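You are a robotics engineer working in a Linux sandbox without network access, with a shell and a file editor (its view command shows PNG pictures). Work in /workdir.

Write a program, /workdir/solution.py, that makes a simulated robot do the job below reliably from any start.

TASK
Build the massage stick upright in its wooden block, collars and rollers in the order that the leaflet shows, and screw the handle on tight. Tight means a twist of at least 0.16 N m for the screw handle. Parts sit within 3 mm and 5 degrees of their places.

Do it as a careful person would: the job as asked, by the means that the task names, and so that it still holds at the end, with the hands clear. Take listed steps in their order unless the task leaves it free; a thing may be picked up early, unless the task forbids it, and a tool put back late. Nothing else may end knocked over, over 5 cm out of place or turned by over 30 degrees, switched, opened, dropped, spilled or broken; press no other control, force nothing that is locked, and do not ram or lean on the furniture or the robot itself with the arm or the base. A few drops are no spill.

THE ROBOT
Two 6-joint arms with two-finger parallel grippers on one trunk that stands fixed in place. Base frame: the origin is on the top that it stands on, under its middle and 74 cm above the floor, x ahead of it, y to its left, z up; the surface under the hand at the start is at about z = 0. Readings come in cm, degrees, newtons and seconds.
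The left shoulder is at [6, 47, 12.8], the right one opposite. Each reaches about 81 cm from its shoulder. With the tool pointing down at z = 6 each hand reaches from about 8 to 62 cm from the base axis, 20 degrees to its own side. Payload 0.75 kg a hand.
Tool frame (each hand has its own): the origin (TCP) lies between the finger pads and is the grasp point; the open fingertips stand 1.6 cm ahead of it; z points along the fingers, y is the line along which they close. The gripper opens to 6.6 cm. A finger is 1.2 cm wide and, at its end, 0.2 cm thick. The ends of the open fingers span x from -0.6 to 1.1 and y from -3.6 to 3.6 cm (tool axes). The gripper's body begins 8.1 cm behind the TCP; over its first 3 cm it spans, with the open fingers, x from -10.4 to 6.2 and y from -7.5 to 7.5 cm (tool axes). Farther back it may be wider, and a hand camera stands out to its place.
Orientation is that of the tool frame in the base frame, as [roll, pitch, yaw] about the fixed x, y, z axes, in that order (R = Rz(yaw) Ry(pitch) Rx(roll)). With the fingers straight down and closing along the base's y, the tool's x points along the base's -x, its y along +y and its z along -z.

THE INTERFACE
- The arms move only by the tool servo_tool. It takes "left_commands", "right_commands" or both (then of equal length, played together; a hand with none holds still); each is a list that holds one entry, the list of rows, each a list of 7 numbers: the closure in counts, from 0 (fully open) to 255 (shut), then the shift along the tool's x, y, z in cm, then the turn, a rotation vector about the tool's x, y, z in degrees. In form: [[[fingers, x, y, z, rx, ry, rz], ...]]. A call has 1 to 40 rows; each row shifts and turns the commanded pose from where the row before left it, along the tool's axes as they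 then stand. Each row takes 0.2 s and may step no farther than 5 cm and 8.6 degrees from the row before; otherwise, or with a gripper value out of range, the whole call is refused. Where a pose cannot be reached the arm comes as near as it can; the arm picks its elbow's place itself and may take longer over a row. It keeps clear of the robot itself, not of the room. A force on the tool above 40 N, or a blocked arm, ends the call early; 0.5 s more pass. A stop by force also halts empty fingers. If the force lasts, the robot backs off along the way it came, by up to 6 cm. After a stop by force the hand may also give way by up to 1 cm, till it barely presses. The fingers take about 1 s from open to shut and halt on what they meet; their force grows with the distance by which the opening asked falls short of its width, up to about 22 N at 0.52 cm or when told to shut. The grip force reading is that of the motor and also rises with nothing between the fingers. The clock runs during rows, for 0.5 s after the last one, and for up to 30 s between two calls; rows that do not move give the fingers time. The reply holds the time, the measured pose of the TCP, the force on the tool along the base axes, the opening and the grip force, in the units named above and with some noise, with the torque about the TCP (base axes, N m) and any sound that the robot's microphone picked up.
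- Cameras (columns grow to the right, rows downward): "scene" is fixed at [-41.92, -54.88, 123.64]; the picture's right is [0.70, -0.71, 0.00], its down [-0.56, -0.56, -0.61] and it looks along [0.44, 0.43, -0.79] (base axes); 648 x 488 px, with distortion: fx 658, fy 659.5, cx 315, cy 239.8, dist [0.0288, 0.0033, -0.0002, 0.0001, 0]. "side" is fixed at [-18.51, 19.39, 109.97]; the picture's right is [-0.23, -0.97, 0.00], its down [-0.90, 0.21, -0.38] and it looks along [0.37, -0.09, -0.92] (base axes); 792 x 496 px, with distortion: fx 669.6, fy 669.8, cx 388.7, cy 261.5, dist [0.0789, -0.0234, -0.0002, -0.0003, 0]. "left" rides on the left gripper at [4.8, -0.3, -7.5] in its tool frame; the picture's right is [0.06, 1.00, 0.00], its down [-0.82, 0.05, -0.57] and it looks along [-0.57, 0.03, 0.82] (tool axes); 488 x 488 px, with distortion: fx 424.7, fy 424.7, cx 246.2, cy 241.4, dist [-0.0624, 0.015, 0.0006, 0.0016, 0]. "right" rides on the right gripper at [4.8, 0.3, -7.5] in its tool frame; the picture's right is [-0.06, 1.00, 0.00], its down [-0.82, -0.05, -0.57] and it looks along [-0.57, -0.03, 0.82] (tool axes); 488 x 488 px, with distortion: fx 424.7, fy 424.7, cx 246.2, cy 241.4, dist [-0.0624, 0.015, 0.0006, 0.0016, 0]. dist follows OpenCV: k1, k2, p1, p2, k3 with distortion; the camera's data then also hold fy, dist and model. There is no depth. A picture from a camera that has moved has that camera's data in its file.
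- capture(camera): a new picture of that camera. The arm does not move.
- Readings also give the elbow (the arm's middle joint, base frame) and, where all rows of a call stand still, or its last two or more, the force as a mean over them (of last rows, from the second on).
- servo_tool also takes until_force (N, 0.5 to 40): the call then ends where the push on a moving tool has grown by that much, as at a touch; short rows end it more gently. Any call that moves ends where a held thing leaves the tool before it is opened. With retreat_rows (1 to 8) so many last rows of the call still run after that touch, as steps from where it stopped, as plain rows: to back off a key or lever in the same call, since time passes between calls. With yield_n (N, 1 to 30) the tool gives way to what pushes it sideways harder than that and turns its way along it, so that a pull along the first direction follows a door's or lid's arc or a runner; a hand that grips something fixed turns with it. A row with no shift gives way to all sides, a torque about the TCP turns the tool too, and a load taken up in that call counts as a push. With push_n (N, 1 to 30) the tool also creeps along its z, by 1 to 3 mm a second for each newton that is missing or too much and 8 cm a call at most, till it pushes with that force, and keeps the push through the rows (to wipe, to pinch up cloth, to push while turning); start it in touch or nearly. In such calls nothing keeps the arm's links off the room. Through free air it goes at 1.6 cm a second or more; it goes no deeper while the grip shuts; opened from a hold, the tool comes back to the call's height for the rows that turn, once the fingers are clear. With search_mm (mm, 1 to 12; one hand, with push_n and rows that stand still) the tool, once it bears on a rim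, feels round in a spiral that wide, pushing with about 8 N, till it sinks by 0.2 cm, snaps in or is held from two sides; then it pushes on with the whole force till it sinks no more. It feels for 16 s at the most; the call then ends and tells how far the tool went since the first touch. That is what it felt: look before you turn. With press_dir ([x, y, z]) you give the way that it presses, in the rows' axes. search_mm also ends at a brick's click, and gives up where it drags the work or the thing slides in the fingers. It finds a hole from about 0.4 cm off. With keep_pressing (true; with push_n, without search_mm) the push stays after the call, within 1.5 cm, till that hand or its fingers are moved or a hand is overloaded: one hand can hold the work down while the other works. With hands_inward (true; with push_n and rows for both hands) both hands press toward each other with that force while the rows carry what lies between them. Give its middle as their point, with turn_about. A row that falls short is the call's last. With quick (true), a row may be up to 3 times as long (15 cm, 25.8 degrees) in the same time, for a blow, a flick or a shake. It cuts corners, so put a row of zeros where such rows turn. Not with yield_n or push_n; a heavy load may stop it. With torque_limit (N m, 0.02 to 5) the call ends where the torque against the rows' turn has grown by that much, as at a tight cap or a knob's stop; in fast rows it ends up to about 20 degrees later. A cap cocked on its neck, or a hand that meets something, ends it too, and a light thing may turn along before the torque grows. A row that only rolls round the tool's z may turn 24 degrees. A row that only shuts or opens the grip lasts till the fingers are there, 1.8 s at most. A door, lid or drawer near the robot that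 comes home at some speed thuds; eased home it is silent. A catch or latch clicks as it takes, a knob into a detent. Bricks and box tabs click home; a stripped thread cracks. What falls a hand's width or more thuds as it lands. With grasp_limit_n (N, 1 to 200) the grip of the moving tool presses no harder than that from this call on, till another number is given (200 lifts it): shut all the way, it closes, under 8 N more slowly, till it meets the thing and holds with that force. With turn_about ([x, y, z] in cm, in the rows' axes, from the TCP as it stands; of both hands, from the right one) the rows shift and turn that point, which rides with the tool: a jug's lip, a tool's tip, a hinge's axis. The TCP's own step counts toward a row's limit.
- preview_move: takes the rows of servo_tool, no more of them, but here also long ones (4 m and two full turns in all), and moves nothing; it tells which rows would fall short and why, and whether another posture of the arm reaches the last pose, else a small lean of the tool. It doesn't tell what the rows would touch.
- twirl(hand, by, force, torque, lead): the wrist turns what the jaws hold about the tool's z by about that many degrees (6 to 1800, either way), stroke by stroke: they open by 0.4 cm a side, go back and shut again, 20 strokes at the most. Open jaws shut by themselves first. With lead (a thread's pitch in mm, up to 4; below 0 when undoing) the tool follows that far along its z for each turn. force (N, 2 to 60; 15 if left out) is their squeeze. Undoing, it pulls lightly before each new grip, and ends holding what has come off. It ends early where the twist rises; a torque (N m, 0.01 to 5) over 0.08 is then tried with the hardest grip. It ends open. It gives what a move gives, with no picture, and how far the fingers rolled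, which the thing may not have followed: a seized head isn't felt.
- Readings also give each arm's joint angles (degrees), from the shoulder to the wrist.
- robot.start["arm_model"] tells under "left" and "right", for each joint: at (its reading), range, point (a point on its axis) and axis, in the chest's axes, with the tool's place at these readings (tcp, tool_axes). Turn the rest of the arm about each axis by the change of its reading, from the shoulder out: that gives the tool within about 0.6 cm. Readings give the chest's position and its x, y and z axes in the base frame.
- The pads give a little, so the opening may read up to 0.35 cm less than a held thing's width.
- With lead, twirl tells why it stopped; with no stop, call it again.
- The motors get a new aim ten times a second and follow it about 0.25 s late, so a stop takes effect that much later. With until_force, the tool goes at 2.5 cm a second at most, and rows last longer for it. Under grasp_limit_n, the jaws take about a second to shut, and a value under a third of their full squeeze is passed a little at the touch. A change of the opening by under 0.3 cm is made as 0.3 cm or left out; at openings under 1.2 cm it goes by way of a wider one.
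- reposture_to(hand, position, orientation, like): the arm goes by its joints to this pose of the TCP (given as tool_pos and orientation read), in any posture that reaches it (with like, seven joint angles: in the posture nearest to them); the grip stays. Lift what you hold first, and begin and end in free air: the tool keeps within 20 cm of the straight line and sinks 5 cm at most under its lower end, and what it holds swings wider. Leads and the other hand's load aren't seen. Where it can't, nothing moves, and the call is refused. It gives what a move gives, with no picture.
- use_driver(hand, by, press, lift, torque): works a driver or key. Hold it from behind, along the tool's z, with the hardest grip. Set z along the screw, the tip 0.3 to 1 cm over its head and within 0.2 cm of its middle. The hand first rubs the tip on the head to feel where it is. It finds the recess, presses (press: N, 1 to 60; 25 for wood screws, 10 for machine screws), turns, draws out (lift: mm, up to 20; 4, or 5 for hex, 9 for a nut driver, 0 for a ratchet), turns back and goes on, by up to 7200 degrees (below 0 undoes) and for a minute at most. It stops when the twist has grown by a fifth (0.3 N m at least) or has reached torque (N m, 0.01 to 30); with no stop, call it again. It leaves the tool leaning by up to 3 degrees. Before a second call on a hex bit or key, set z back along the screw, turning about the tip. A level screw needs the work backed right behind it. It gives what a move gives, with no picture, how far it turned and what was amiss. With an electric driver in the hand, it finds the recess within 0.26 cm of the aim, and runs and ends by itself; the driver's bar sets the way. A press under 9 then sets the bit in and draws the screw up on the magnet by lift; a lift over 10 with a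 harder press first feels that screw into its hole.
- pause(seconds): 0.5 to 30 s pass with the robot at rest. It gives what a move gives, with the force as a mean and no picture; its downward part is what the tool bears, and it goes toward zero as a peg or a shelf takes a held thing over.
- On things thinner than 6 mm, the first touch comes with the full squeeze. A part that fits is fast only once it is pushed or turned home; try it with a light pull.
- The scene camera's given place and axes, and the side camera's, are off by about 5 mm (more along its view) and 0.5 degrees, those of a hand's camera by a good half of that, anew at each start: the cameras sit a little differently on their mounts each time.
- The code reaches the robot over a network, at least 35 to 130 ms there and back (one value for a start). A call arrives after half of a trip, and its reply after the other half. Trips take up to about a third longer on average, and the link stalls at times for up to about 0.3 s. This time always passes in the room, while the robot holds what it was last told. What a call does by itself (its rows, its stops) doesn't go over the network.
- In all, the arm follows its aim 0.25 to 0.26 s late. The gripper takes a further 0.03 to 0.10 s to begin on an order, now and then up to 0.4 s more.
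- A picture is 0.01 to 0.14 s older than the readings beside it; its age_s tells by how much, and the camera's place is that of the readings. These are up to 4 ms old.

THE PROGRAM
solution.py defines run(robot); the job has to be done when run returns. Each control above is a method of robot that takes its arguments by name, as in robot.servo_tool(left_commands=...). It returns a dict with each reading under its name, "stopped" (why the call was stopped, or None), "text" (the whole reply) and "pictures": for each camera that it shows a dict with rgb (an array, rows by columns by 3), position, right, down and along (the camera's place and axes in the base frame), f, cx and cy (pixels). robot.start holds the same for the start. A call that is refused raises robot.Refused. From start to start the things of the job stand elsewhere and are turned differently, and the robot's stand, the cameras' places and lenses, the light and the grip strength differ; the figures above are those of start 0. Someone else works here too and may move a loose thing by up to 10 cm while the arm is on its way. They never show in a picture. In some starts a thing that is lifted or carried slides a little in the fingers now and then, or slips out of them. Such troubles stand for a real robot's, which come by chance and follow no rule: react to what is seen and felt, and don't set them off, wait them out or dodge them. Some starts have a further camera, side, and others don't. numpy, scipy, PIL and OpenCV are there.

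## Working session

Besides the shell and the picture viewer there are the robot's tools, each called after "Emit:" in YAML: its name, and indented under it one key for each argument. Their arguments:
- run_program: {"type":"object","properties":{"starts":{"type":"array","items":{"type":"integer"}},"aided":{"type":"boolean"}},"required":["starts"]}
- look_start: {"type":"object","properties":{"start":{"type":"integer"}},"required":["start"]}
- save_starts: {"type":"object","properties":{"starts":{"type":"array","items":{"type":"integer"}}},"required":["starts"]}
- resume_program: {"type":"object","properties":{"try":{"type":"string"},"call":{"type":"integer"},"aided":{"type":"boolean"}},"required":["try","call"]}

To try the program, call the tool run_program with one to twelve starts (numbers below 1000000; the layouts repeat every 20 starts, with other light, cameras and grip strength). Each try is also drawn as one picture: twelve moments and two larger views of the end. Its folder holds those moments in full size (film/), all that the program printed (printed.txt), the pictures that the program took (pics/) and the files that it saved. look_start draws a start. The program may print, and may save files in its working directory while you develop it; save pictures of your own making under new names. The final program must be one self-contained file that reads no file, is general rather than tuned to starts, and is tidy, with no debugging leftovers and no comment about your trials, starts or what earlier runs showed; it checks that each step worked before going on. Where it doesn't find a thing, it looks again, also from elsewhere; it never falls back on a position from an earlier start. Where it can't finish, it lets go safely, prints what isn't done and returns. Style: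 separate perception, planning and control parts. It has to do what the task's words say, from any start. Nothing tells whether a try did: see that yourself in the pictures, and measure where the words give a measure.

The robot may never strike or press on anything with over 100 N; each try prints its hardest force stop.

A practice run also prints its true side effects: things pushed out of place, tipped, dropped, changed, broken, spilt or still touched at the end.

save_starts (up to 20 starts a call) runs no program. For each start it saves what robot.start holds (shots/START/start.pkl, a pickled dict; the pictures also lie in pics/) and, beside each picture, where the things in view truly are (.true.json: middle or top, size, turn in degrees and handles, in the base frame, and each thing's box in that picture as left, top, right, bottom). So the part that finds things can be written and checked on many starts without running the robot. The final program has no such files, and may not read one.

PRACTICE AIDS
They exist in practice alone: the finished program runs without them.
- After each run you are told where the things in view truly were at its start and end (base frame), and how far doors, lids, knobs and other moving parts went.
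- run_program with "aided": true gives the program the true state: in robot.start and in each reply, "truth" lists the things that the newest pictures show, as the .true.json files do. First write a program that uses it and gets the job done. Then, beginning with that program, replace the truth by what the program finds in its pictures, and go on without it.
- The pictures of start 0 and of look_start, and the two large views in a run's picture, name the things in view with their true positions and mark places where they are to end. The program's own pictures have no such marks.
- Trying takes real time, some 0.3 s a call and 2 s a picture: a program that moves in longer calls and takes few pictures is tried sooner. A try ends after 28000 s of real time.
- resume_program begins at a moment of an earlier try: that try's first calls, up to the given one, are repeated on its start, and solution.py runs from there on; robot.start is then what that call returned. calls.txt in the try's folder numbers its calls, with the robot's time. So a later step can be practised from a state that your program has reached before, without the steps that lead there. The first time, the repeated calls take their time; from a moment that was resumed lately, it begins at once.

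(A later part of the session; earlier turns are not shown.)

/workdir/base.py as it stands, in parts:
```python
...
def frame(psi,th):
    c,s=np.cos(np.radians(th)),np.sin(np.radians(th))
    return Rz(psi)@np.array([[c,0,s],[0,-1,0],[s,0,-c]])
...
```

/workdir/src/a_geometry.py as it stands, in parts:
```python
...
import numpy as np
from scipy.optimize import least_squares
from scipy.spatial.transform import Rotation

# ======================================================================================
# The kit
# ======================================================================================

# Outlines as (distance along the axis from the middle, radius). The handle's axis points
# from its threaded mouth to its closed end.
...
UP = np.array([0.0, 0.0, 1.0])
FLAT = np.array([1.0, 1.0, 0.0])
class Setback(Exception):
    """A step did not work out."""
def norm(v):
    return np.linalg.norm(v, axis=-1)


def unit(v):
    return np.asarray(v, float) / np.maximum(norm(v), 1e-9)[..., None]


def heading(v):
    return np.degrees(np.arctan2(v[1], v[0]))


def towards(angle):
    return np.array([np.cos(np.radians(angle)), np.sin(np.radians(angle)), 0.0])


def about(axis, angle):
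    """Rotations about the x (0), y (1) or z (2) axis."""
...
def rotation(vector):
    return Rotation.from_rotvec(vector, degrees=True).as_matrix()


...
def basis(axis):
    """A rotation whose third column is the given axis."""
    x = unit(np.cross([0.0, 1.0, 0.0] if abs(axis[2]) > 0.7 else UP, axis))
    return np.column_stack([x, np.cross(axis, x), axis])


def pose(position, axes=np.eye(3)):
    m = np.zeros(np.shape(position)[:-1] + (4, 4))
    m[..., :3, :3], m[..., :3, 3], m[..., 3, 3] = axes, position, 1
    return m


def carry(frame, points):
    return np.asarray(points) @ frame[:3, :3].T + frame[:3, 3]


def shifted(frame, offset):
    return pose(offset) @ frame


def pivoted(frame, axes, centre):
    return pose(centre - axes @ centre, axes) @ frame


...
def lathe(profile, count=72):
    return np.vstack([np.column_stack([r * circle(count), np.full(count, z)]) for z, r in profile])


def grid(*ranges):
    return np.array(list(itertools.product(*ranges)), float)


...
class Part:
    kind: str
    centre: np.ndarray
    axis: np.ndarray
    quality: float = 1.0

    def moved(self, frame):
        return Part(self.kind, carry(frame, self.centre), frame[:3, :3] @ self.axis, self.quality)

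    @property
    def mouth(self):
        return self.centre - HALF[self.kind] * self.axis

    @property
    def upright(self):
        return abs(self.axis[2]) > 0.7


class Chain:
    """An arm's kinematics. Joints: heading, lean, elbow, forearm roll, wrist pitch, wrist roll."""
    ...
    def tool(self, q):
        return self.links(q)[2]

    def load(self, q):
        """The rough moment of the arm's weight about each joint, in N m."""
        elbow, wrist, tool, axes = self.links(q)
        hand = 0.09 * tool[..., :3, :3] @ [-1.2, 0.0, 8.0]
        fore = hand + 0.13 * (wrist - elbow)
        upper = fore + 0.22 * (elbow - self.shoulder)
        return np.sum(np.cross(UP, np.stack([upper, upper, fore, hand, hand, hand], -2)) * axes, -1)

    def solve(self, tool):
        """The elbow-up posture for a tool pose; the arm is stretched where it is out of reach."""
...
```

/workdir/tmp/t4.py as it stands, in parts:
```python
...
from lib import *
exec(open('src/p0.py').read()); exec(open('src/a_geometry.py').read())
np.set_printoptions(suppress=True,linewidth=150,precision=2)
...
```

View /workdir/tmp/a.png

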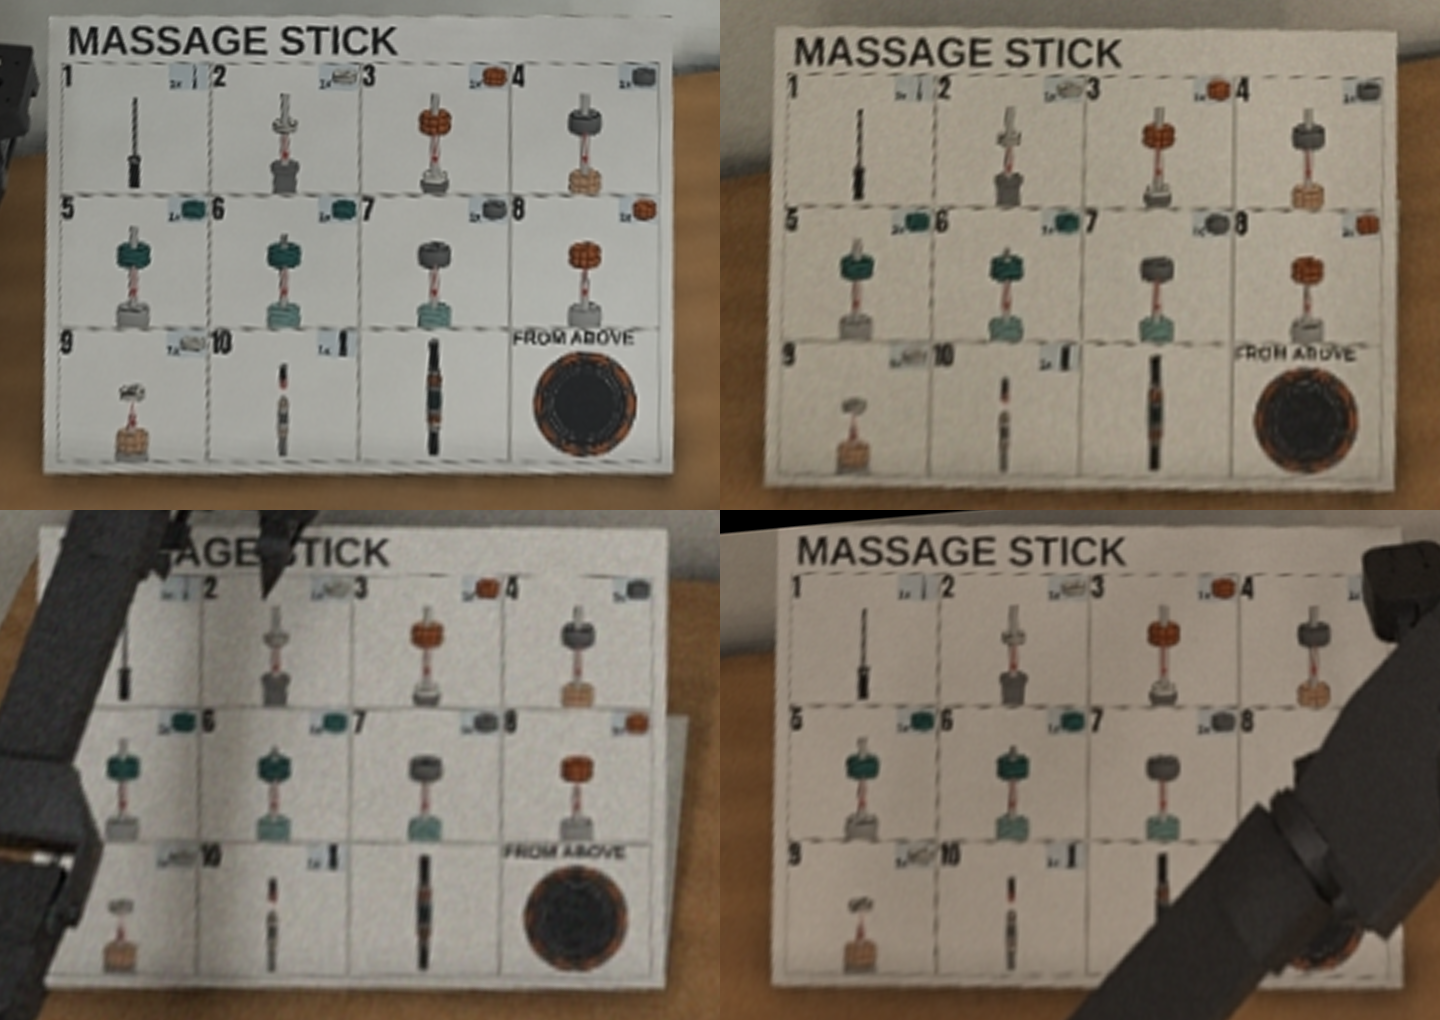

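```bash
cd /workdir && python3 - <<'E'
s=open('src/a_geometry.py').read()
a=s.index('# Outlines as'); b=s.index('# ======================================================================================\n# Geometry')
s=s[:a]+'''# Each shape is a list of convex pieces, each piece a list of (distance along the axis from the
# middle, radius). A handle's axis points from its threaded mouth to its closed end; the "foot"
# is as much of the rod's own handle as shows above the block.
PROFILES = {
    "collar": [[(-0.5, 1.42), (-0.42, 1.5), (0.42, 1.5), (0.5, 1.42)]],
    "smooth": [[(-1.2, 1.8), (-1.05, 1.93), (-0.6, 2.04), (0.6, 2.04), (1.05, 1.93), (1.2, 1.8)]],
    "ribbed": [[(-1.2, 1.8), (-0.9, 2.04), (0.9, 2.04), (1.2, 1.8)]],
    "knobbly": [[(-1.2, 1.75), (-0.65, 2.02), (0.65, 2.02), (1.2, 1.75)]],
    "handle": [[(-4.7, 1.7), (-4.6, 1.8), (-3.8, 1.8), (-3.7, 1.7)], [(-3.7, 1.46), (4.5, 1.46), (4.7, 1.35)]],
    "foot": [[(2.8, 1.7), (2.7, 1.8), (1.9, 1.8), (1.8, 1.7)], [(1.8, 1.46), (-2.8, 1.46)]],
}
HALF = {"collar": 0.5, "smooth": 1.2, "ribbed": 1.2, "knobbly": 1.2, "handle": 4.7, "foot": 2.8}
RADIUS = {"collar": 1.5, "smooth": 2.05, "ribbed": 2.05, "knobbly": 2.05, "handle": 1.5, "foot": 1.5}
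COLOUR = {"collar": "pale", "smooth": "pale", "ribbed": "teal", "knobbly": "orange", "handle": "dark", "foot": "dark"}
RINGS = ("collar", "smooth", "ribbed", "knobbly")
PLATE_HALF, PLATE_TOP = 6.0, 1.2
SOCKET_RADIUS, SOCKET_TOP = 3.25, 4.6
STACK_FOOT = 10.2
STUD_TOP = 28.0
PAGE_WIDTH, PAGE_HEIGHT, PAGE_LEAN, EASEL_DEPTH = 42.0, 30.0, 28.0, 19.3

'''+s[b:]
s=s.replace('''    @property
    def upright(self):
        return abs(self.axis[2]) > 0.7
''','''    @property
    def upright(self):
        return abs(self.axis[2]) > 0.7

    @property
    def rest(self):
        """The height of its middle over what it lies on."""
        return HALF[self.kind] if self.upright else RADIUS[self.kind] + 0.15 * (self.kind == "handle")
''')
s=s.replace("from scipy.optimize import least_squares\n","from scipy.optimize import least_squares\nfrom scipy.sparse.csgraph import dijkstra\n")
open('src/a_geometry.py','w').write(s)
E
cat > src/b_perception.py <<'E'


# ======================================================================================
# Perception
# ======================================================================================

SHAPES = {kind: [lathe(piece) for piece in pieces] for kind, pieces in PROFILES.items()}
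OPEN = 6.6
# The finger on the tool's +y side, from its inner face; first the two corners of its tip.
FINGER = np.array([(0.96, 0, 1.35), (0, 0, 1.4), (-0.85, 0, -6.3), (2.6, 1.7, -5), (-2.3, 2.4, -5)])


def fingers(width):
    return [(FINGER + [0, width / 2, 0]) * [1, side, 1] for side in (-1, 1)]


def wood_colour(pictures):
    """The table's colour as one camera shows it."""
    rgb = np.vstack([picture["rgb"][::4, ::4].reshape(-1, 3) for picture in pictures]) + 4.0
    red, blue = np.log(rgb[:, 0] / rgb[:, 1]), np.log(rgb[:, 2] / rgb[:, 1])
    wood = (red > 0.18) & (red < 0.55) & (blue < -0.26) & (blue > -0.8) & (rgb[:, 1] > 40)
    if wood.mean() < 0.03:
        raise Setback("the camera does not show the table")
    return np.median(rgb[wood], 0)


def sample(image, pixels):
    """The image between its pixels; zero outside it."""
    flat = np.asarray(pixels, np.float32).reshape(1, -1, 2)
    image = np.asarray(image, np.float32)
    runs = [cv2.remap(image, flat[:, k:k + 30000], None, cv2.INTER_LINEAR)[0] for k in range(0, flat.shape[1], 30000)]
    return np.concatenate(runs).reshape(np.shape(pixels)[:-1] + image.shape[2:])


def blobs(mask, least):
    """The pixels of each connected patch of the mask."""
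    mask = cv2.morphologyEx(mask.astype(np.uint8), cv2.MORPH_OPEN, np.ones((3, 3)))
    count, labels, stats, _ = cv2.connectedComponentsWithStats(mask)
    return [np.argwhere(labels == k)[:, ::-1] for k in range(1, count) if stats[k, 4] >= least]


class View:
    """A picture with its camera's pose. Its colours are judged against the table's wood."""

    def __init__(self, picture, frame, wood):
        self.frame = frame
        self.focal = np.array([picture["f"], picture.get("fy", picture["f"])])
        self.middle = np.array([picture["cx"], picture["cy"]])
        self.dist = np.array(picture.get("dist", np.zeros(5)), float)
        self.tint = (cv2.GaussianBlur(picture["rgb"].astype(np.float32), (0, 0), 0.8) + 4) / np.float32(wood)
        r, self.grey, b = cv2.split(self.tint)
        red, blue = np.log(r / self.grey), np.log(b / self.grey)
        self.cool = (self.grey + b - 2 * r) / (1 + self.grey)
        teal = -1.4 * red - blue > 0.35
        plain = np.where(teal, 0, 1.6 * blue - 1.2 * red)
        self.masks = {"orange": 1.6 * red - 1.8 * blue > 0.5, "teal": teal,
                      "pale": (plain > 0.45) & (self.grey > 0.55), "dark": (plain > 0.25) & (self.grey < 0.75)}
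        self.clear = np.ones(r.shape, np.uint8)
        self.rgb = picture["rgb"]  #D
        self.dbg = []  #D

    @property
    def position(self):
        return self.frame[:3, 3]

    def contrast(self, colour):
        """An image in which things of that colour stand out brightly from wood."""
        if colour == "dark":
            return np.minimum(self.cool, 0.15) - np.minimum(self.grey, 1.0)
        return {"orange": -self.cool, "white": 0.3 * self.grey}.get(colour, self.cool)

    def project(self, points):
        local = (np.asarray(points, float) - self.position) @ self.frame[:3, :3]
        depth = np.maximum(local[..., 2], 0.1)
        x, y = local[..., 0] / depth, local[..., 1] / depth
        k1, k2, p1, p2, k3 = self.dist
        r = np.minimum(x * x + y * y, 2.0)
        gain = 1 + r * (k1 + r * (k2 + r * k3)) + np.clip(2 * p1 * y + 2 * p2 * x, -0.1, 0.1)
        return np.stack([x * gain + p2 * r, y * gain + p1 * r], -1) * self.focal + self.middle

    def rays(self, pixels):
        flat = (np.asarray(pixels, float) - self.middle) / self.focal
        ideal = cv2.undistortPoints(flat.reshape(-1, 1, 2), np.eye(3), self.dist).reshape(flat.shape)
        return unit(np.concatenate([ideal, np.ones_like(ideal[..., :1])], -1)) @ self.frame[:3, :3].T

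    def on_level(self, rays, height):
        return self.position + rays * (height - self.position[2]) / np.minimum(rays[..., 2:], -1e-3)

    def scale(self, point):
        """Pixels per cm at a point."""
        return self.focal[0] / max((point - self.position) @ self.frame[:3, 2], 3.0)

    def hide(self, points, margin=5):
        """Marks what lies behind a convex thing as not seen."""
        hull = cv2.convexHull(np.int32(self.project(points)))
        cv2.fillConvexPoly(self.clear, hull, 0)
        cv2.polylines(self.clear, [hull], True, 0, 2 * margin)


def share(views, colour, points):
    """For each point, the share of the views seeing it in which it has that colour."""
    hits, seen = 0.0, 0.3
    for view in views:
        both = sample(np.dstack([view.masks[colour] & view.clear, view.clear]), view.project(points))
        hits, seen = hits + both[..., 0], seen + both[..., 1]
    return hits / seen


def outline(view, part, count=90):
    """Points of the part that lie on its silhouette, and the outward normals there in the picture."""
    pieces = [carry(pose(part.centre, basis(part.axis)), piece) for piece in SHAPES[part.kind]]
    hulls = [piece[cv2.convexHull(np.float32(view.project(piece)), returnPoints=False)[:, 0]] for piece in pieces]
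    points, normals = [], []
    for hull in hulls:
        loop = np.vstack([hull, hull[:1]])
        length = np.r_[0, np.cumsum(norm(np.cross(np.diff(loop, axis=0), unit(hull - view.position))))]
        before, here, after = (np.column_stack([np.interp((np.arange(count) + lead) / count * length[-1], length, c)
                                                for c in loop.T]) for lead in (0.1, 0.5, 0.9))
        keep = np.ones(count, bool)
        for other in (np.float32(view.project(other)) for other in hulls if other is not hull):
            keep &= [cv2.pointPolygonTest(other, tuple(pixel), False) < 0 for pixel in view.project(here)]
        points.append(here[keep])
        normals.append((unit(view.project(after) - view.project(before))[:, ::-1] * [1, -1])[keep])
    return np.vstack(points), np.vstack(normals)


def find_edges(layers, starts, normals, reach):
    """Along each normal, the steepest fall of the first layer that has the second on its inner side."""
    steps = np.arange(-reach - 3, reach + 2.01, 0.5)
    value, inside, clear = np.moveaxis(sample(layers, starts[:, None] + normals[:, None] * steps[:, None]), 2, 0)
    fall = value[:, 2:-6] - value[:, 8:]
    merit = fall * (inside[:, :-8] > 0.4) * (clear[:, 8:] > 0.9) * (1 - 0.3 * (steps[5:-3] / reach) ** 2)
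    lines, best = np.arange(len(starts)), np.argmax(merit[:, 1:-1], 1) + 1
    before, at, after = (fall[lines, best + k] for k in (-1, 0, 1))
    shift = np.clip(0.5 * (after - before) / np.maximum(2 * at - before - after, 1e-6), -1, 1)
    return starts + normals * (steps[5:-3][best] + 0.5 * shift)[:, None], merit[lines, best] > 0.06


def fit_part(view, part, turns=(), reach=0.7, colour=None):
    """Moves a part, and turns it about the given axes, till its silhouette lies on the picture's edges.

    The quality of the result is the share of its visible outline on which edges were found.
    """
    own = COLOUR[part.kind]
    layers = np.float32(np.dstack([view.contrast(colour or own), view.masks[own] & view.clear, view.clear]))
    turns = np.reshape(turns, (-1, 3))
    for span in (reach, 0.6 * reach, 0.25, 0.15):
        points, normals = outline(view, part)
        pixels, scale = view.project(points), view.scale(part.centre)
        visible = sample(view.clear, pixels + 2 * normals) > 0.9
        edges, found = find_edges(layers, pixels, normals, max(2, round(span * scale)))
        found &= visible
        if found.sum() < 18:
            return Part(part.kind, part.centre, part.axis, 0.0)
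        points, normals, edges, centre = points[found], normals[found], edges[found], part.centre
        slack = 0.4 + scale * {"knobbly": 0.08, "handle": 0.03, "foot": 0.03}.get(part.kind, 0.012)

        def motion(x):
            return shifted(pivoted(np.eye(4), rotation(x[3:] @ turns), centre), x[:3])

        def misfit(x):
            return np.sum((view.project(carry(motion(x), points)) - edges) * normals, 1) / slack

        x = least_squares(lambda x: np.r_[misfit(x), 0.3 * x[:3], 0.1 * x[3:]], np.zeros(3 + len(turns)),
                          loss="soft_l1" if span == reach else "cauchy", ftol=1e-4).x
        part = part.moved(motion(x))
    part.quality = np.sum(np.abs(misfit(x)) < 2) / max(visible.sum(), 0.35 * len(visible))
    return part


def laid_down(view, part):
    """The part moved along the line of sight to where it rests on the table."""
    return Part(part.kind, view.on_level(unit(part.centre - view.position), part.rest), part.axis, part.quality)


def has_bore(view, part):
    face = part.centre + HALF[part.kind] * UP
    ring = sample(view.grey, view.project(face + lathe([(0, 1.05)], 12)))
    return sample(view.grey, view.project(face + lathe([(-0.15, 0.2)], 6))).min() < 0.8 * np.median(ring)


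def find_parts(view, kinds=RINGS + ("handle",), tolerance=0.08):
    """The parts on the table. Their distance, judged by their size, may be off by that share."""
    found = []
    for kind in kinds:
        for pixels in blobs(view.masks[COLOUR[kind]] & view.clear, 150):
            spots = view.on_level(view.rays(pixels[::1 + len(pixels) // 1500]), min(HALF[kind], RADIUS[kind]))
            spread, ways = np.linalg.eigh(np.cov(spots.T))
            width, length = 4 * np.sqrt(np.abs(spread[1:]))
            centre = spots.mean(0)
            if kind == "handle":
                axes = [ways[:, 2], -ways[:, 2]] if 2.2 < width < 7 and 7 < length < 16 else []
            else:
                axes = [UP, ways[:, 1], ways[:, 2]] if 0.6 < width / RADIUS[kind] and length < 4 * RADIUS[kind] else []
            fits = []
            for axis in axes:
                part = fit_part(view, Part(kind, centre, axis), () if axis is UP else UP)
                height = abs(part.centre[2] - part.rest) - (PLATE_TOP if part.centre[2] > part.rest else 0)
                plausible = has_bore(view, part) if part.upright else kind == "handle" or part.quality > 0.85
                if plausible and part.quality > 0.6 and height < tolerance * view.position[2]:
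                    fits.append(part)
                    if part.upright:
                        break
            found += sorted(fits, key=lambda fit: fit.quality)[-1:]
    return found


def find_foot(views, spots):
    """Among spots on the table, the one where a slim dark post stands in every view."""
    def merit(spots):
        post = share(views, "dark", spots[:, None] + [(0, 0, 5.5), (0, 0, 7.2), (0, 0, 9.0)]).min(1)
        return post - share(views, "dark", spots[:, None] + lathe([(6.5, 4.5)], 6)).mean(1)

    merits = merit(spots)
    if merits.max() < 0.35:
        return None
    rough = Part("foot", spots[np.argmax(merits)] + (STACK_FOOT - HALF["foot"]) * UP, UP)
    fits = [(view, fit_part(view, rough, reach=1.2)) for view in views]
    places = [view.on_level(unit(fit.centre - view.position), rough.centre[2]) for view, fit in fits if fit.quality > 0.5]
    log('foot', merits.max(), rough.centre, [round(f.quality, 2) for _, f in fits])  #D
    return Part("foot", np.median(places, 0), UP) if places else None


def find_plate(views, foot):
    """The pose of the block's square plate, from the edges that surround the foot."""
    side = grid([PLATE_HALF - 0.4, PLATE_HALF + 0.7], np.arange(-5, 5.1), [PLATE_TOP]).reshape(2, -1, 3)

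    def contrast(angle):
        rim = np.stack([side @ about(2, angle + 90 * k).T for k in range(4)], 1) + foot.centre * FLAT
        total = 0.0
        for view in views:
            pixels = view.project(rim)
            inner, outer = sample(view.grey / view.tint[..., 0], pixels)
            total += np.sum(np.where(np.abs(inner - outer) < 0.2, inner - outer, 0) * sample(view.clear, pixels).min(0))
        return total

    return pose(foot.centre * FLAT, about(2, max(np.arange(0, 90, 3.0), key=contrast)))


def page_points(places, spots):
    """Spots (across, up) of the leaflet's page for each place (x, y of its lower edge, facing)."""
    across, up = np.transpose(spots)
    lean = np.radians(PAGE_LEAN)
    local = np.column_stack([-np.where(up > 0, up * np.sin(lean), up), across, np.maximum(up, 0) * np.cos(lean)])
    return local @ np.swapaxes(about(2, places[..., 2]), -1, -2) + (places * FLAT)[..., None, :]


def find_leaflet(views, places):
    """The place at which the page is pale and the table along its lower edge and beside it is not."""
    def merit(places, gap):
        edge = PAGE_WIDTH / 2
        inner, outer = (np.vstack([grid(np.linspace(-18, 18, 8), [way * gap]),
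                                   grid([way * gap - edge, edge - way * gap], [2, 5, 8, 11])]) for way in (1, -1))
        pale = share(views, "pale", page_points(places, np.vstack([inner, outer, grid([-10, 0, 10], [12, 22])])))
        return (pale[:, :16].mean(1) - pale[:, 16:32].mean(1)) * pale[:, 32:].mean(1)

    middles = share(views, "pale", page_points(places, [(-12, 4), (12, 4), (0, 20)])).min(1)
    places = places[np.argsort(-middles)[:4000]]
    for gap, step in ((3.0, 1.0), (1.5, 0.4), (0.6, 0.15), (0.3, 0.0)):
        merits = merit(places, gap)
        best = places[np.argmax(merits)]
        places = best + grid(*[np.arange(-4, 5)] * 3) * step * [1, 1, 2]
    log('leaflet', best, merits.max())  #D
    return best if merits.max() > 0.2 else None


def read_leaflet(view, place):
    """The rollers that the third to the eighth panel add, from the foot up; None where one is unclear."""
    rollers = []
    for panel in range(2, 8):
        middle = np.array([10.0 * (panel % 4) - 15, 23.0 - 8.8 * (panel // 4)])
        window = view.project(page_points(place, middle + grid(*[np.linspace(-2.4, 2.4, 25)] * 2))).reshape(25, 25, 2)
        patch = sample(view.tint, window)
        patch = cv2.blur(patch / (np.percentile(patch, 75, axis=(0, 1)) + 1e-3), (7, 7)).reshape(-1, 3)
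        red, green, blue = patch[np.argmin(patch.sum(1))]
        log('panel', panel, red, green, blue)  #D
        if sample(view.clear, window).min() < 0.5 or not 0.1 < green < 0.65:
            return None
        rollers.append("knobbly" if red > 1.35 * green else "ribbed" if red < 0.72 * green else "smooth")
    return rollers


def find_stud(views, guess):
    """The rod's bright tip, as the point near the guess at which every view shows a small bright disc."""
    def disc(radius, size):
        mask = np.float32(np.clip(radius + 0.5 - norm(grid(*[np.arange(-size, size + 1)] * 2)), 0, 1))
        return mask.reshape(2 * size + 1, -1)

    responses = []
    for view in views:
        scale = view.scale(guess)
        tip, thread, around = (disc(r * scale, round(0.75 * scale)) for r in (0.32, 0.5, 0.75))
        kernel = tip / tip.sum() - (around - thread) / (around - thread).sum()
        responses.append(cv2.filter2D(np.sqrt(view.tint[..., 2]), -1, kernel) * cv2.erode(view.clear, np.uint8(thread)))
    best = guess
    for step, count in ((0.08, 32), (0.02, 8)):
        points = best + step * grid(*[np.arange(-count, count + 1)] * 2, np.arange(-12, 13, 1.5))
        merits = np.prod([np.maximum(sample(image, view.project(points)), 0) for image, view in zip(responses, views)], 0)
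        best = points[np.argmax(merits)]
    log('stud', best, merits.max() ** (1 / len(views)))  #D
    return best if merits.max() ** (1 / len(views)) > 0.2 else None


def find_fingertips(views):
    """The pixels of the two open fingers' foremost corners, from what is dark in all of the views."""
    dark = np.percentile([view.grey - view.cool for view in views], 75, axis=0) < 0.65
    height, width = dark.shape
    tips = []
    for side in (1, -1):
        patches = [p for p in blobs(dark, height * width // 50) if side * (p[:, 0].mean() - width / 2) < 0]
        if not patches:
            raise Setback("the camera does not show its fingers")
        pixels = max(patches, key=len)
        tips.append(pixels[np.argmax(pixels @ [0.7 * side, -1])])
    return np.array(tips)


class Calibration:
    """Where an arm's tool and camera truly are, given what its motors read."""

    # Expected sizes of: joint offsets, joint sag under load, the camera's shift and turn on its mount.
    SPREAD = np.array([1.5, 1.5, 1.5, 4, 3, 3, 1e-3, 0.1, 0.2, 1, 1, 1e-3, 0.3, 0.3, 0.3, 0.4, 0.4, 0.4])

    def __init__(self, chain, mount):
        self.chain, self.nominal = chain, mount
        self.errors = np.zeros(len(self.SPREAD))
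        self.tip_rays = None
        self.sightings = []

    @property
    def mount(self):
        return pose(self.errors[12:15]) @ self.nominal @ pose(np.zeros(3), rotation(self.errors[15:]))

    def true(self, read):
        return read + self.errors[:6] - self.errors[6:12] * self.chain.load(read)

    def read(self, true):
        return 2 * true - self.true(true)

    def camera(self, read):
        return self.chain.tool(self.true(read)) @ self.mount

    def note(self, read, view, parts):
        self.sightings += [(read, carry(np.linalg.inv(view.frame), part.centre), RINGS.index(part.kind))
                           for part in parts if part.kind in RINGS and part.upright and part.quality > 0.75]

    def own_misfit(self):
        tips = carry(np.linalg.inv(self.mount), [finger[0] for finger in fingers(OPEN)])
        return np.r_[self.errors / self.SPREAD, np.ravel(unit(tips) - self.tip_rays) / 0.004]


def calibrate(calibrations, radii):
    """Adjusts the arms till each ring lies on the table, and at one place, in all its sightings.

    Sightings closer together than a radius count as one ring; the radii are tried in turn.
    """
    reads = [np.array([sighting[0] for sighting in c.sightings]).reshape(-1, 6) for c in calibrations]
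    if sum(map(len, reads)) < 6:
        raise Setback("too few of the parts are in sight")
    local, kinds = (np.array([sighting[k] for c in calibrations for sighting in c.sightings]) for k in (1, 2))
    rest, noise = np.array([HALF[kind] for kind in RINGS])[kinds], 0.04 + 0.0015 * norm(local)

    def landed(x):
        for c, errors in zip(calibrations, np.split(x[len(RINGS):], len(calibrations))):
            c.errors = errors * c.SPREAD
        cameras = np.concatenate([c.camera(read) for c, read in zip(calibrations, reads)])
        sights = np.einsum("nij,nj->ni", cameras[:, :3, :3], local)
        stretch = (rest - cameras[:, 2, 3]) / sights[:, 2]
        return cameras[:, :2, 3] + sights[:, :2] * stretch[:, None], stretch - 1 - 0.015 * x[kinds]

    def misfit(x):
        spots, stretch = landed(x)
        seen = np.r_[np.ravel((spots - mean @ spots) / noise[:, None]), stretch / 0.012]
        tamed = np.sign(seen) * 2 * np.sqrt(np.log1p(seen ** 2 / 4))
        return np.concatenate([tamed, x[:len(RINGS)]] + [c.own_misfit() for c in calibrations])

    x = np.concatenate([np.zeros(len(RINGS))] + [c.errors / c.SPREAD for c in calibrations])
    for radius in radii:
        spots = landed(x)[0]
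        mean = ((norm(spots[:, None] - spots) <= radius) & (kinds[:, None] == kinds)) / noise ** 2
        mean /= mean.sum(1, keepdims=True)
        x = least_squares(misfit, x, ftol=1e-4).x
    landed(x)
    spots, stretch = landed(x)  #D
    log('calib', len(kinds), 'size', 0.015 * x[:4] * 100, 'xy med/90', np.percentile(norm(spots - mean @ spots), [50, 90]), 'range%', 100 * np.median(np.abs(stretch)))  #D
    for c in calibrations: log('   ', c.errors)  #D
E
cat > tmp/t5.py <<'E'
import sys,time; sys.path.insert(0,'.')
from lib import *
np.set_printoptions(suppress=True,linewidth=170,precision=2)
log=print
exec(open('src/a_geometry.py').read()+open('src/b_perception.py').read())
def cam(p): return pose(p['position'],Rotation.from_matrix(np.column_stack([p[k] for k in('right','down','along')])).as_matrix())
for s in [1,6,12,18]:
    t0=time.time()
    st,T=load(s); S=pickle.load(open(f'runs/011_start{s}/survey.pkl','rb')); cs=[]; V=[]
    for h in ('left','right'):
        C=Chain(st['arm_model'][h],st['chest position']); M=np.linalg.inv(pose(st[h+'_tool_pos'],Rotation.from_euler('xyz',st[h+'_orientation'],True).as_matrix()))@cam(st['pictures'][h])
        c=Calibration(C,M); cs.append(c); P=[o['pictures'][h] for hh,q,p,R,o in S if hh==h]; w=wood_colour(P[:8])
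        reads=[C.solve(cam(p)@np.linalg.inv(M)) for p in P]; vs=[View(p,c.camera(r),w) for p,r in zip(P,reads)]
        tips=find_fingertips(vs[:8]); c.tip_rays=vs[0].rays(tips)@vs[0].frame[:3,:3]
        def f(x): c.errors=x; return c.own_misfit()
        c.errors=least_squares(f,c.errors).x; print(h,w,tips.ravel(),c.errors[12:])
        for v,r in zip(vs,reads):
            v.frame=c.camera(r)
            for fg in fingers(OPEN): v.hide(carry(C.tool(c.true(r)),fg))
            parts=find_parts(v,tolerance=.15); c.note(r,v,parts); V.append((c,r,v))
    t1=time.time()
    calibrate(cs,(0,4,2.5,1.2)); t2=time.time()
    err={}
    for c,r,v in V:
        v.frame=c.camera(r)
        for p in find_parts(v):
            t=min((t for t in T if p.kind in t['name']),key=lambda t:norm(p.centre-t['centre'])); e=laid_down(v,p).centre-t['centre']
            if norm(e)>1 or (p.kind!='handle' and not p.upright): print('  FALSE',p,e)
            else: err.setdefault((p.kind,tuple(t['centre'])),[]).append(np.r_[e[:2],p.quality])
    for k,e in err.items(): print('  ',k,len(e),np.mean(e,0),np.std(e,0))
    vs=[v for c,r,v in V[:8]+V[15:23]]; t3=time.time()
    sp=grid(np.arange(-5,50,.8),np.arange(-45,45,.8),[0]); sp=sp[(norm(sp)>8)&(norm(np.abs(sp)-[6,47,0])>14)]
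    foot=find_foot(vs,sp); print(foot,heading(find_plate(vs,foot)[:3,0])); t4=time.time()
    L=find_leaflet(vs,grid(np.arange(10,60,3.),np.arange(-50,51,3.),np.arange(120,241,10.))); t=[t for t in T if t['name']=='leaflet'][0]; print('true',np.array(t['centre'])+9.65*towards(t['yaw']-90),t['yaw']+270)
    print('times',np.diff([t0,t1,t2,t3,t4,time.time()]))
E
python3 tmp/t5.py
```

```text
left [130.  92.  59.] [ 92 131 392 149] [-0.35  0.09  0.08 -0.09  0.04 -0.08]
right [121.  86.  54.] [103 155 406 136] [-0.29 -0.25  0.15 -0.06 -0.11  0.15]
calib 93 size [-0.69  0.29  1.39  0.86] xy med/90 [0.03 0.06] range% 0.5056864105005032
    [-0.32  0.76 -0.32  1.17  0.46  0.43  0.    0.04 -0.03 -0.04  0.17  0.   -0.41  0.1   0.22 -0.03  0.01 -0.1 ]
    [-0.86 -0.13  0.06  2.1   1.1   0.78 -0.   -0.04  0.01  0.25  0.35 -0.   -0.33 -0.24  0.19  0.03 -0.21  0.12]
  FALSE Part(kind='knobbly', centre=array([-2.22, 27.97,  3.01]), axis=array([-0.62,  0.78,  0.  ]), quality=np.float64(0.9024390243902439)) [ 0.15 -0.5   0.85]
  FALSE Part(kind='handle', centre=array([ 16.14, -13.85,   1.93]), axis=array([-0.64, -0.77,  0.  ]), quality=np.float64(0.64)) [-1.25 -1.05 -0.05]
   ('collar', (19.4, 28.2, 0.5)) 14 [-0.1   0.04  0.99] [0.02 0.02 0.02]
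   ('ribbed', (12.8, 18.1, 1.2)) 15 [-0.11 -0.01  1.  ] [0.02 0.02 0.01]
   ('ribbed', (27.6, 8.7, 1.2)) 10 [-0.1   0.08  1.  ] [0.04 0.03 0.  ]
   ('knobbly', (-2.9, 28.9, 1.2)) 9 [-0.18  0.02  1.  ] [0.03 0.01 0.01]
   ('collar', (3.9, 13.0, 0.5)) 14 [-0.21 -0.05  0.94] [0.06 0.05 0.12]
   ('smooth', (25.1, -7.8, 1.2)) 10 [-0.14  0.08  0.93] [0.03 0.04 0.13]
   ('smooth', (7.3, 28.6, 1.2)) 13 [-0.16  0.07  0.99] [0.02 0.02 0.03]
   ('knobbly', (2.3, -31.0, 1.2)) 12 [-0.31  0.09  1.  ] [0.03 0.02 0.  ]
   ('handle', (17.4, -12.7, 1.7)) 10 [-0.21  0.11  0.99] [0.04 0.05 0.01]
foot 0.9638554 [13.4  5.4  7.4] [0.0, np.float64(0.8), np.float64(0.71), np.float64(0.8), np.float64(0.93), np.float64(0.82), np.float64(0.77), np.float64(0.75), 0.0, 0.0, 0.0, np.float64(0.77), 0.0, 0.0, np.float64(0.65), np.float64(0.9)]
Part(kind='foot', centre=array([13.39,  5.2 ,  7.4 ]), axis=array([0., 0., 1.]), quality=1.0) 0.0
leaflet [ 34.95  31.1  188.3 ] 0.3503368
true [35.04 31.06 13.3 ] 188.0
times [7.61 0.38 7.53 0.3  0.19]
left [118.  86.  54.] [105 146 389 162] [ 0.1  -0.03 -0.22  0.   -0.01  0.  ]
right [127.  93.  59.] [ 96 170 387 154] [ 0.14  0.06  0.02  0.04  0.02 -0.01]
calib 94 size [-1.68 -0.23  1.06  0.25] xy med/90 [0.03 0.08] range% 0.6463246509250187
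    [-0.46  0.27 -0.05 -0.13 -1.05  1.75 -0.   -0.02 -0.02 -0.27  0.1   0.    0.01 -0.06 -0.07  0.12  0.18  0.11]
    [-2.24  0.14  0.38  6.49  0.31  2.43  0.   -0.08  0.05  0.14  0.68 -0.    0.17  0.09  0.07 -0.34 -0.17 -0.06]
  FALSE Part(kind='smooth', centre=array([11.98,  9.11,  0.87]), axis=array([0., 0., 1.]), quality=np.float64(0.7555555555555555)) [-5.66 12.54  0.  ]
  FALSE Part(kind='knobbly', centre=array([18.36, 30.81,  3.77]), axis=array([-0.96, -0.3 , -0.  ]), quality=np.float64(1.0)) [-0.22 -0.39  0.85]
   ('smooth', (-0.9, 31.4, 1.2)) 11 [0.2  0.03 0.93] [0.04 0.02 0.09]
   ('ribbed', (12.7, 31.1, 1.2)) 13 [ 0.24 -0.03  1.  ] [0.02 0.02 0.  ]
   ('knobbly', (19.3, 32.3, 1.2)) 11 [ 0.24 -0.1   1.  ] [0.02 0.02 0.  ]
   ('collar', (1.2, 8.6, 0.5)) 12 [-0.03  0.04  0.93] [0.03 0.03 0.09]
   ('smooth', (17.7, -3.4, 1.2)) 11 [-0.13 -0.06  0.97] [0.02 0.05 0.08]
   ('handle', (10.9, -9.7, 1.7)) 14 [-0.12  0.13  0.95] [0.23 0.06 0.1 ]
   ('collar', (9.3, -15.8, 0.5)) 14 [-0.13  0.12  0.98] [0.04 0.03 0.05]
   ('ribbed', (22.7, -31.8, 1.2)) 7 [-0.2   0.11  0.99] [0.02 0.04 0.01]
   ('knobbly', (9.5, -25.3, 1.2)) 15 [-0.18  0.23  1.  ] [0.02 0.04 0.  ]
foot 0.9638554 [12.6 10.2  7.4] [np.float64(0.72), np.float64(0.91), np.float64(0.81), np.float64(0.88), np.float64(0.87), np.float64(0.86), np.float64(0.87), np.float64(0.72), 0.0, 0.0, 0.0, np.float64(0.69), 0.0, 0.0, 0.0, np.float64(0.92)]
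Part(kind='foot', centre=array([13.53,  9.98,  7.4 ]), axis=array([0., 0., 1.]), quality=1.0) 0.0
leaflet [ 29.55  29.15 173.7 ] 0.37441576
true [29.19 28.64 13.3 ] 175.0
times [9.4  0.4  9.06 0.33 0.19]
left [111.  82.  54.] [ 84 138 382 156] [-0.19  0.24  0.09 -0.04  0.1  -0.1 ]
right [131.  96.  63.] [108 170 405 154] [ 0.08 -0.29  0.16  0.04 -0.09 -0.03]
calib 87 size [1.5  0.09 0.57 0.33] xy med/90 [0.03 0.06] range% 0.40014455368700685
    [ 0.59  1.08 -0.66 -2.37 -0.29  1.17 -0.    0.04  0.02  0.24  0.16  0.   -0.22  0.25  0.19 -0.1   0.03 -0.12]
    [-1.08  0.11 -0.12  2.43 -0.02 -4.89  0.   -0.05 -0.01 -0.2  -0.1   0.    0.13 -0.31  0.25 -0.51  0.08 -0.01]
  FALSE Part(kind='smooth', centre=array([11.97, -4.67, -1.28]), axis=array([0., 0., 1.]), quality=np.float64(0.7222222222222222)) [ -8.51 -17.2    0.  ]
  FALSE Part(kind='smooth', centre=array([13.76,  1.2 ,  1.51]), axis=array([0., 0., 1.]), quality=np.float64(0.6444444444444445)) [ -7.14 -12.26   0.  ]
  FALSE Part(kind='smooth', centre=array([21.03, 12.9 ,  1.4 ]), axis=array([ 0.22,  0.97, -0.  ]), quality=np.float64(1.0)) [-0.03 -1.19  0.85]
  FALSE Part(kind='handle', centre=array([  5.64, -22.15,   1.81]), axis=array([ 0.97, -0.23,  0.  ]), quality=np.float64(0.6024096385542169)) [ 1.72 -0.29 -0.05]
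   ('collar', (7.0, 14.2, 0.5)) 15 [ 0.24 -0.3   0.97] [0.03 0.04 0.06]
   ('smooth', (20.9, 13.5, 1.2)) 12 [ 0.22 -0.28  1.  ] [0.02 0.05 0.01]
   ('ribbed', (-2.3, 24.9, 1.2)) 9 [ 0.18 -0.29  1.  ] [0.03 0.02 0.01]
   ('knobbly', (10.6, 24.2, 1.2)) 15 [ 0.26 -0.26  1.  ] [0.01 0.02 0.  ]
   ('knobbly', (24.3, -14.6, 1.2)) 11 [ 0.17 -0.06  1.  ] [0.02 0.04 0.  ]
   ('ribbed', (36.7, -12.0, 1.2)) 6 [ 0.03 -0.12  1.  ] [0.02 0.02 0.  ]
   ('collar', (27.6, -23.5, 0.5)) 8 [ 0.14 -0.08  0.99] [0.02 0.03 0.03]
   ('smooth', (13.5, -32.6, 1.2)) 10 [ 0.03 -0.09  0.95] [0.04 0.03 0.07]
   ('handle', (3.9, -21.9, 1.7)) 12 [0.2  0.08 0.94] [0.05 0.05 0.09]
foot 0.9756097 [14.2 -0.2  7.4] [0.0, np.float64(0.82), np.float64(0.81), np.float64(0.85), np.float64(0.92), np.float64(0.9), np.float64(0.77), np.float64(0.75), 0.0, np.float64(0.69), np.float64(0.84), np.float64(0.85), np.float64(0.78), np.float64(0.9), np.float64(0.72), np.float64(0.73)]
Part(kind='foot', centre=array([13.76, -0.19,  7.4 ]), axis=array([0., 0., 1.]), quality=1.0) 0.0
leaflet [ 34.55  15.95 197.1 ] 0.26635212
true [34.67 14.78 13.3 ] 197.0
times [9.14 0.33 9.09 0.38 0.2 ]
left [117.  86.  57.] [ 88 150 377 168] [ 0.14  0.23 -0.02  0.04  0.11 -0.17]
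right [143. 105.  68.] [103 152 380 134] [-0.1   0.03 -0.68 -0.11 -0.03  0.14]
calib 92 size [0.19 0.15 1.24 0.83] xy med/90 [0.03 0.07] range% 0.6668381337732202
    [-0.4   0.09 -0.37  0.61 -1.51 -1.51 -0.    0.04 -0.02  0.14  0.1  -0.    0.16  0.21  0.06 -0.27  0.21 -0.15]
    [ 0.03  1.08 -0.69 -2.74  1.52 -0.85 -0.    0.03  0.08  0.1  -0.05  0.   -0.15 -0.02 -0.6   0.05  0.23  0.27]
  FALSE Part(kind='smooth', centre=array([12.5 ,  8.99,  1.23]), axis=array([0., 0., 1.]), quality=np.float64(0.7888888888888889)) [-11.    11.28   0.  ]
  FALSE Part(kind='smooth', centre=array([13.89, 10.74,  1.48]), axis=array([0., 0., 1.]), quality=np.float64(0.6888888888888889)) [-9.61 13.07  0.  ]
  FALSE Part(kind='collar', centre=array([23.94, -8.73,  4.77]), axis=array([0., 0., 1.]), quality=np.float64(0.8653846153846154)) [-1.56 16.47  0.  ]
  FALSE Part(kind='collar', centre=array([21.75, -5.43,  5.69]), axis=array([0.7 , 0.71, 0.  ]), quality=np.float64(0.9767441860465116)) [-3.66 24.58  1.  ]
  FALSE Part(kind='collar', centre=array([ 22.68, -11.28,   2.46]), axis=array([-0.98, -0.19, -0.  ]), quality=np.float64(0.8863636363636364)) [-3.6  17.04  1.  ]
   ('collar', (0.2, 34.6, 0.5)) 9 [0.35 0.   0.91] [0.04 0.06 0.06]
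   ('ribbed', (4.5, 26.4, 1.2)) 14 [ 0.47 -0.09  0.99] [0.03 0.02 0.03]
   ('knobbly', (16.3, 26.6, 1.2)) 15 [ 0.49 -0.13  1.  ] [0.03 0.02 0.01]
   ('smooth', (23.5, -2.3, 1.2)) 10 [ 0.45 -0.35  0.98] [0.02 0.02 0.04]
   ('knobbly', (13.9, -2.9, 1.2)) 12 [ 0.43 -0.22  0.97] [0.03 0.04 0.11]
   ('smooth', (24.1, -10.4, 1.2)) 10 [ 0.37 -0.34  0.97] [0.07 0.02 0.1 ]
   ('handle', (33.6, -19.2, 1.7)) 6 [ 0.29 -0.38  0.97] [0.08 0.1  0.07]
   ('collar', (26.8, -28.1, 0.5)) 8 [ 0.2  -0.47  0.98] [0.03 0.04 0.05]
   ('ribbed', (11.8, -18.1, 1.2)) 15 [ 0.22 -0.2   1.  ] [0.02 0.02 0.  ]
foot 0.9589041 [12.6 10.2  7.4] [0.0, np.float64(0.89), np.float64(0.79), np.float64(0.87), np.float64(0.87), np.float64(0.9), np.float64(0.9), np.float64(0.71), 0.0, 0.0, 0.0, 0.0, 0.0, 0.0, 0.0, 0.0]
Part(kind='foot', centre=array([13.86,  9.9 ,  7.4 ]), axis=array([0., 0., 1.]), quality=1.0) 0.0
leaflet [ 28.45  31.75 184.6 ] 0.5545597
true [27.89 31.86 13.3 ] 185.0
times [8.07 0.42 7.46 0.3  0.18]
```

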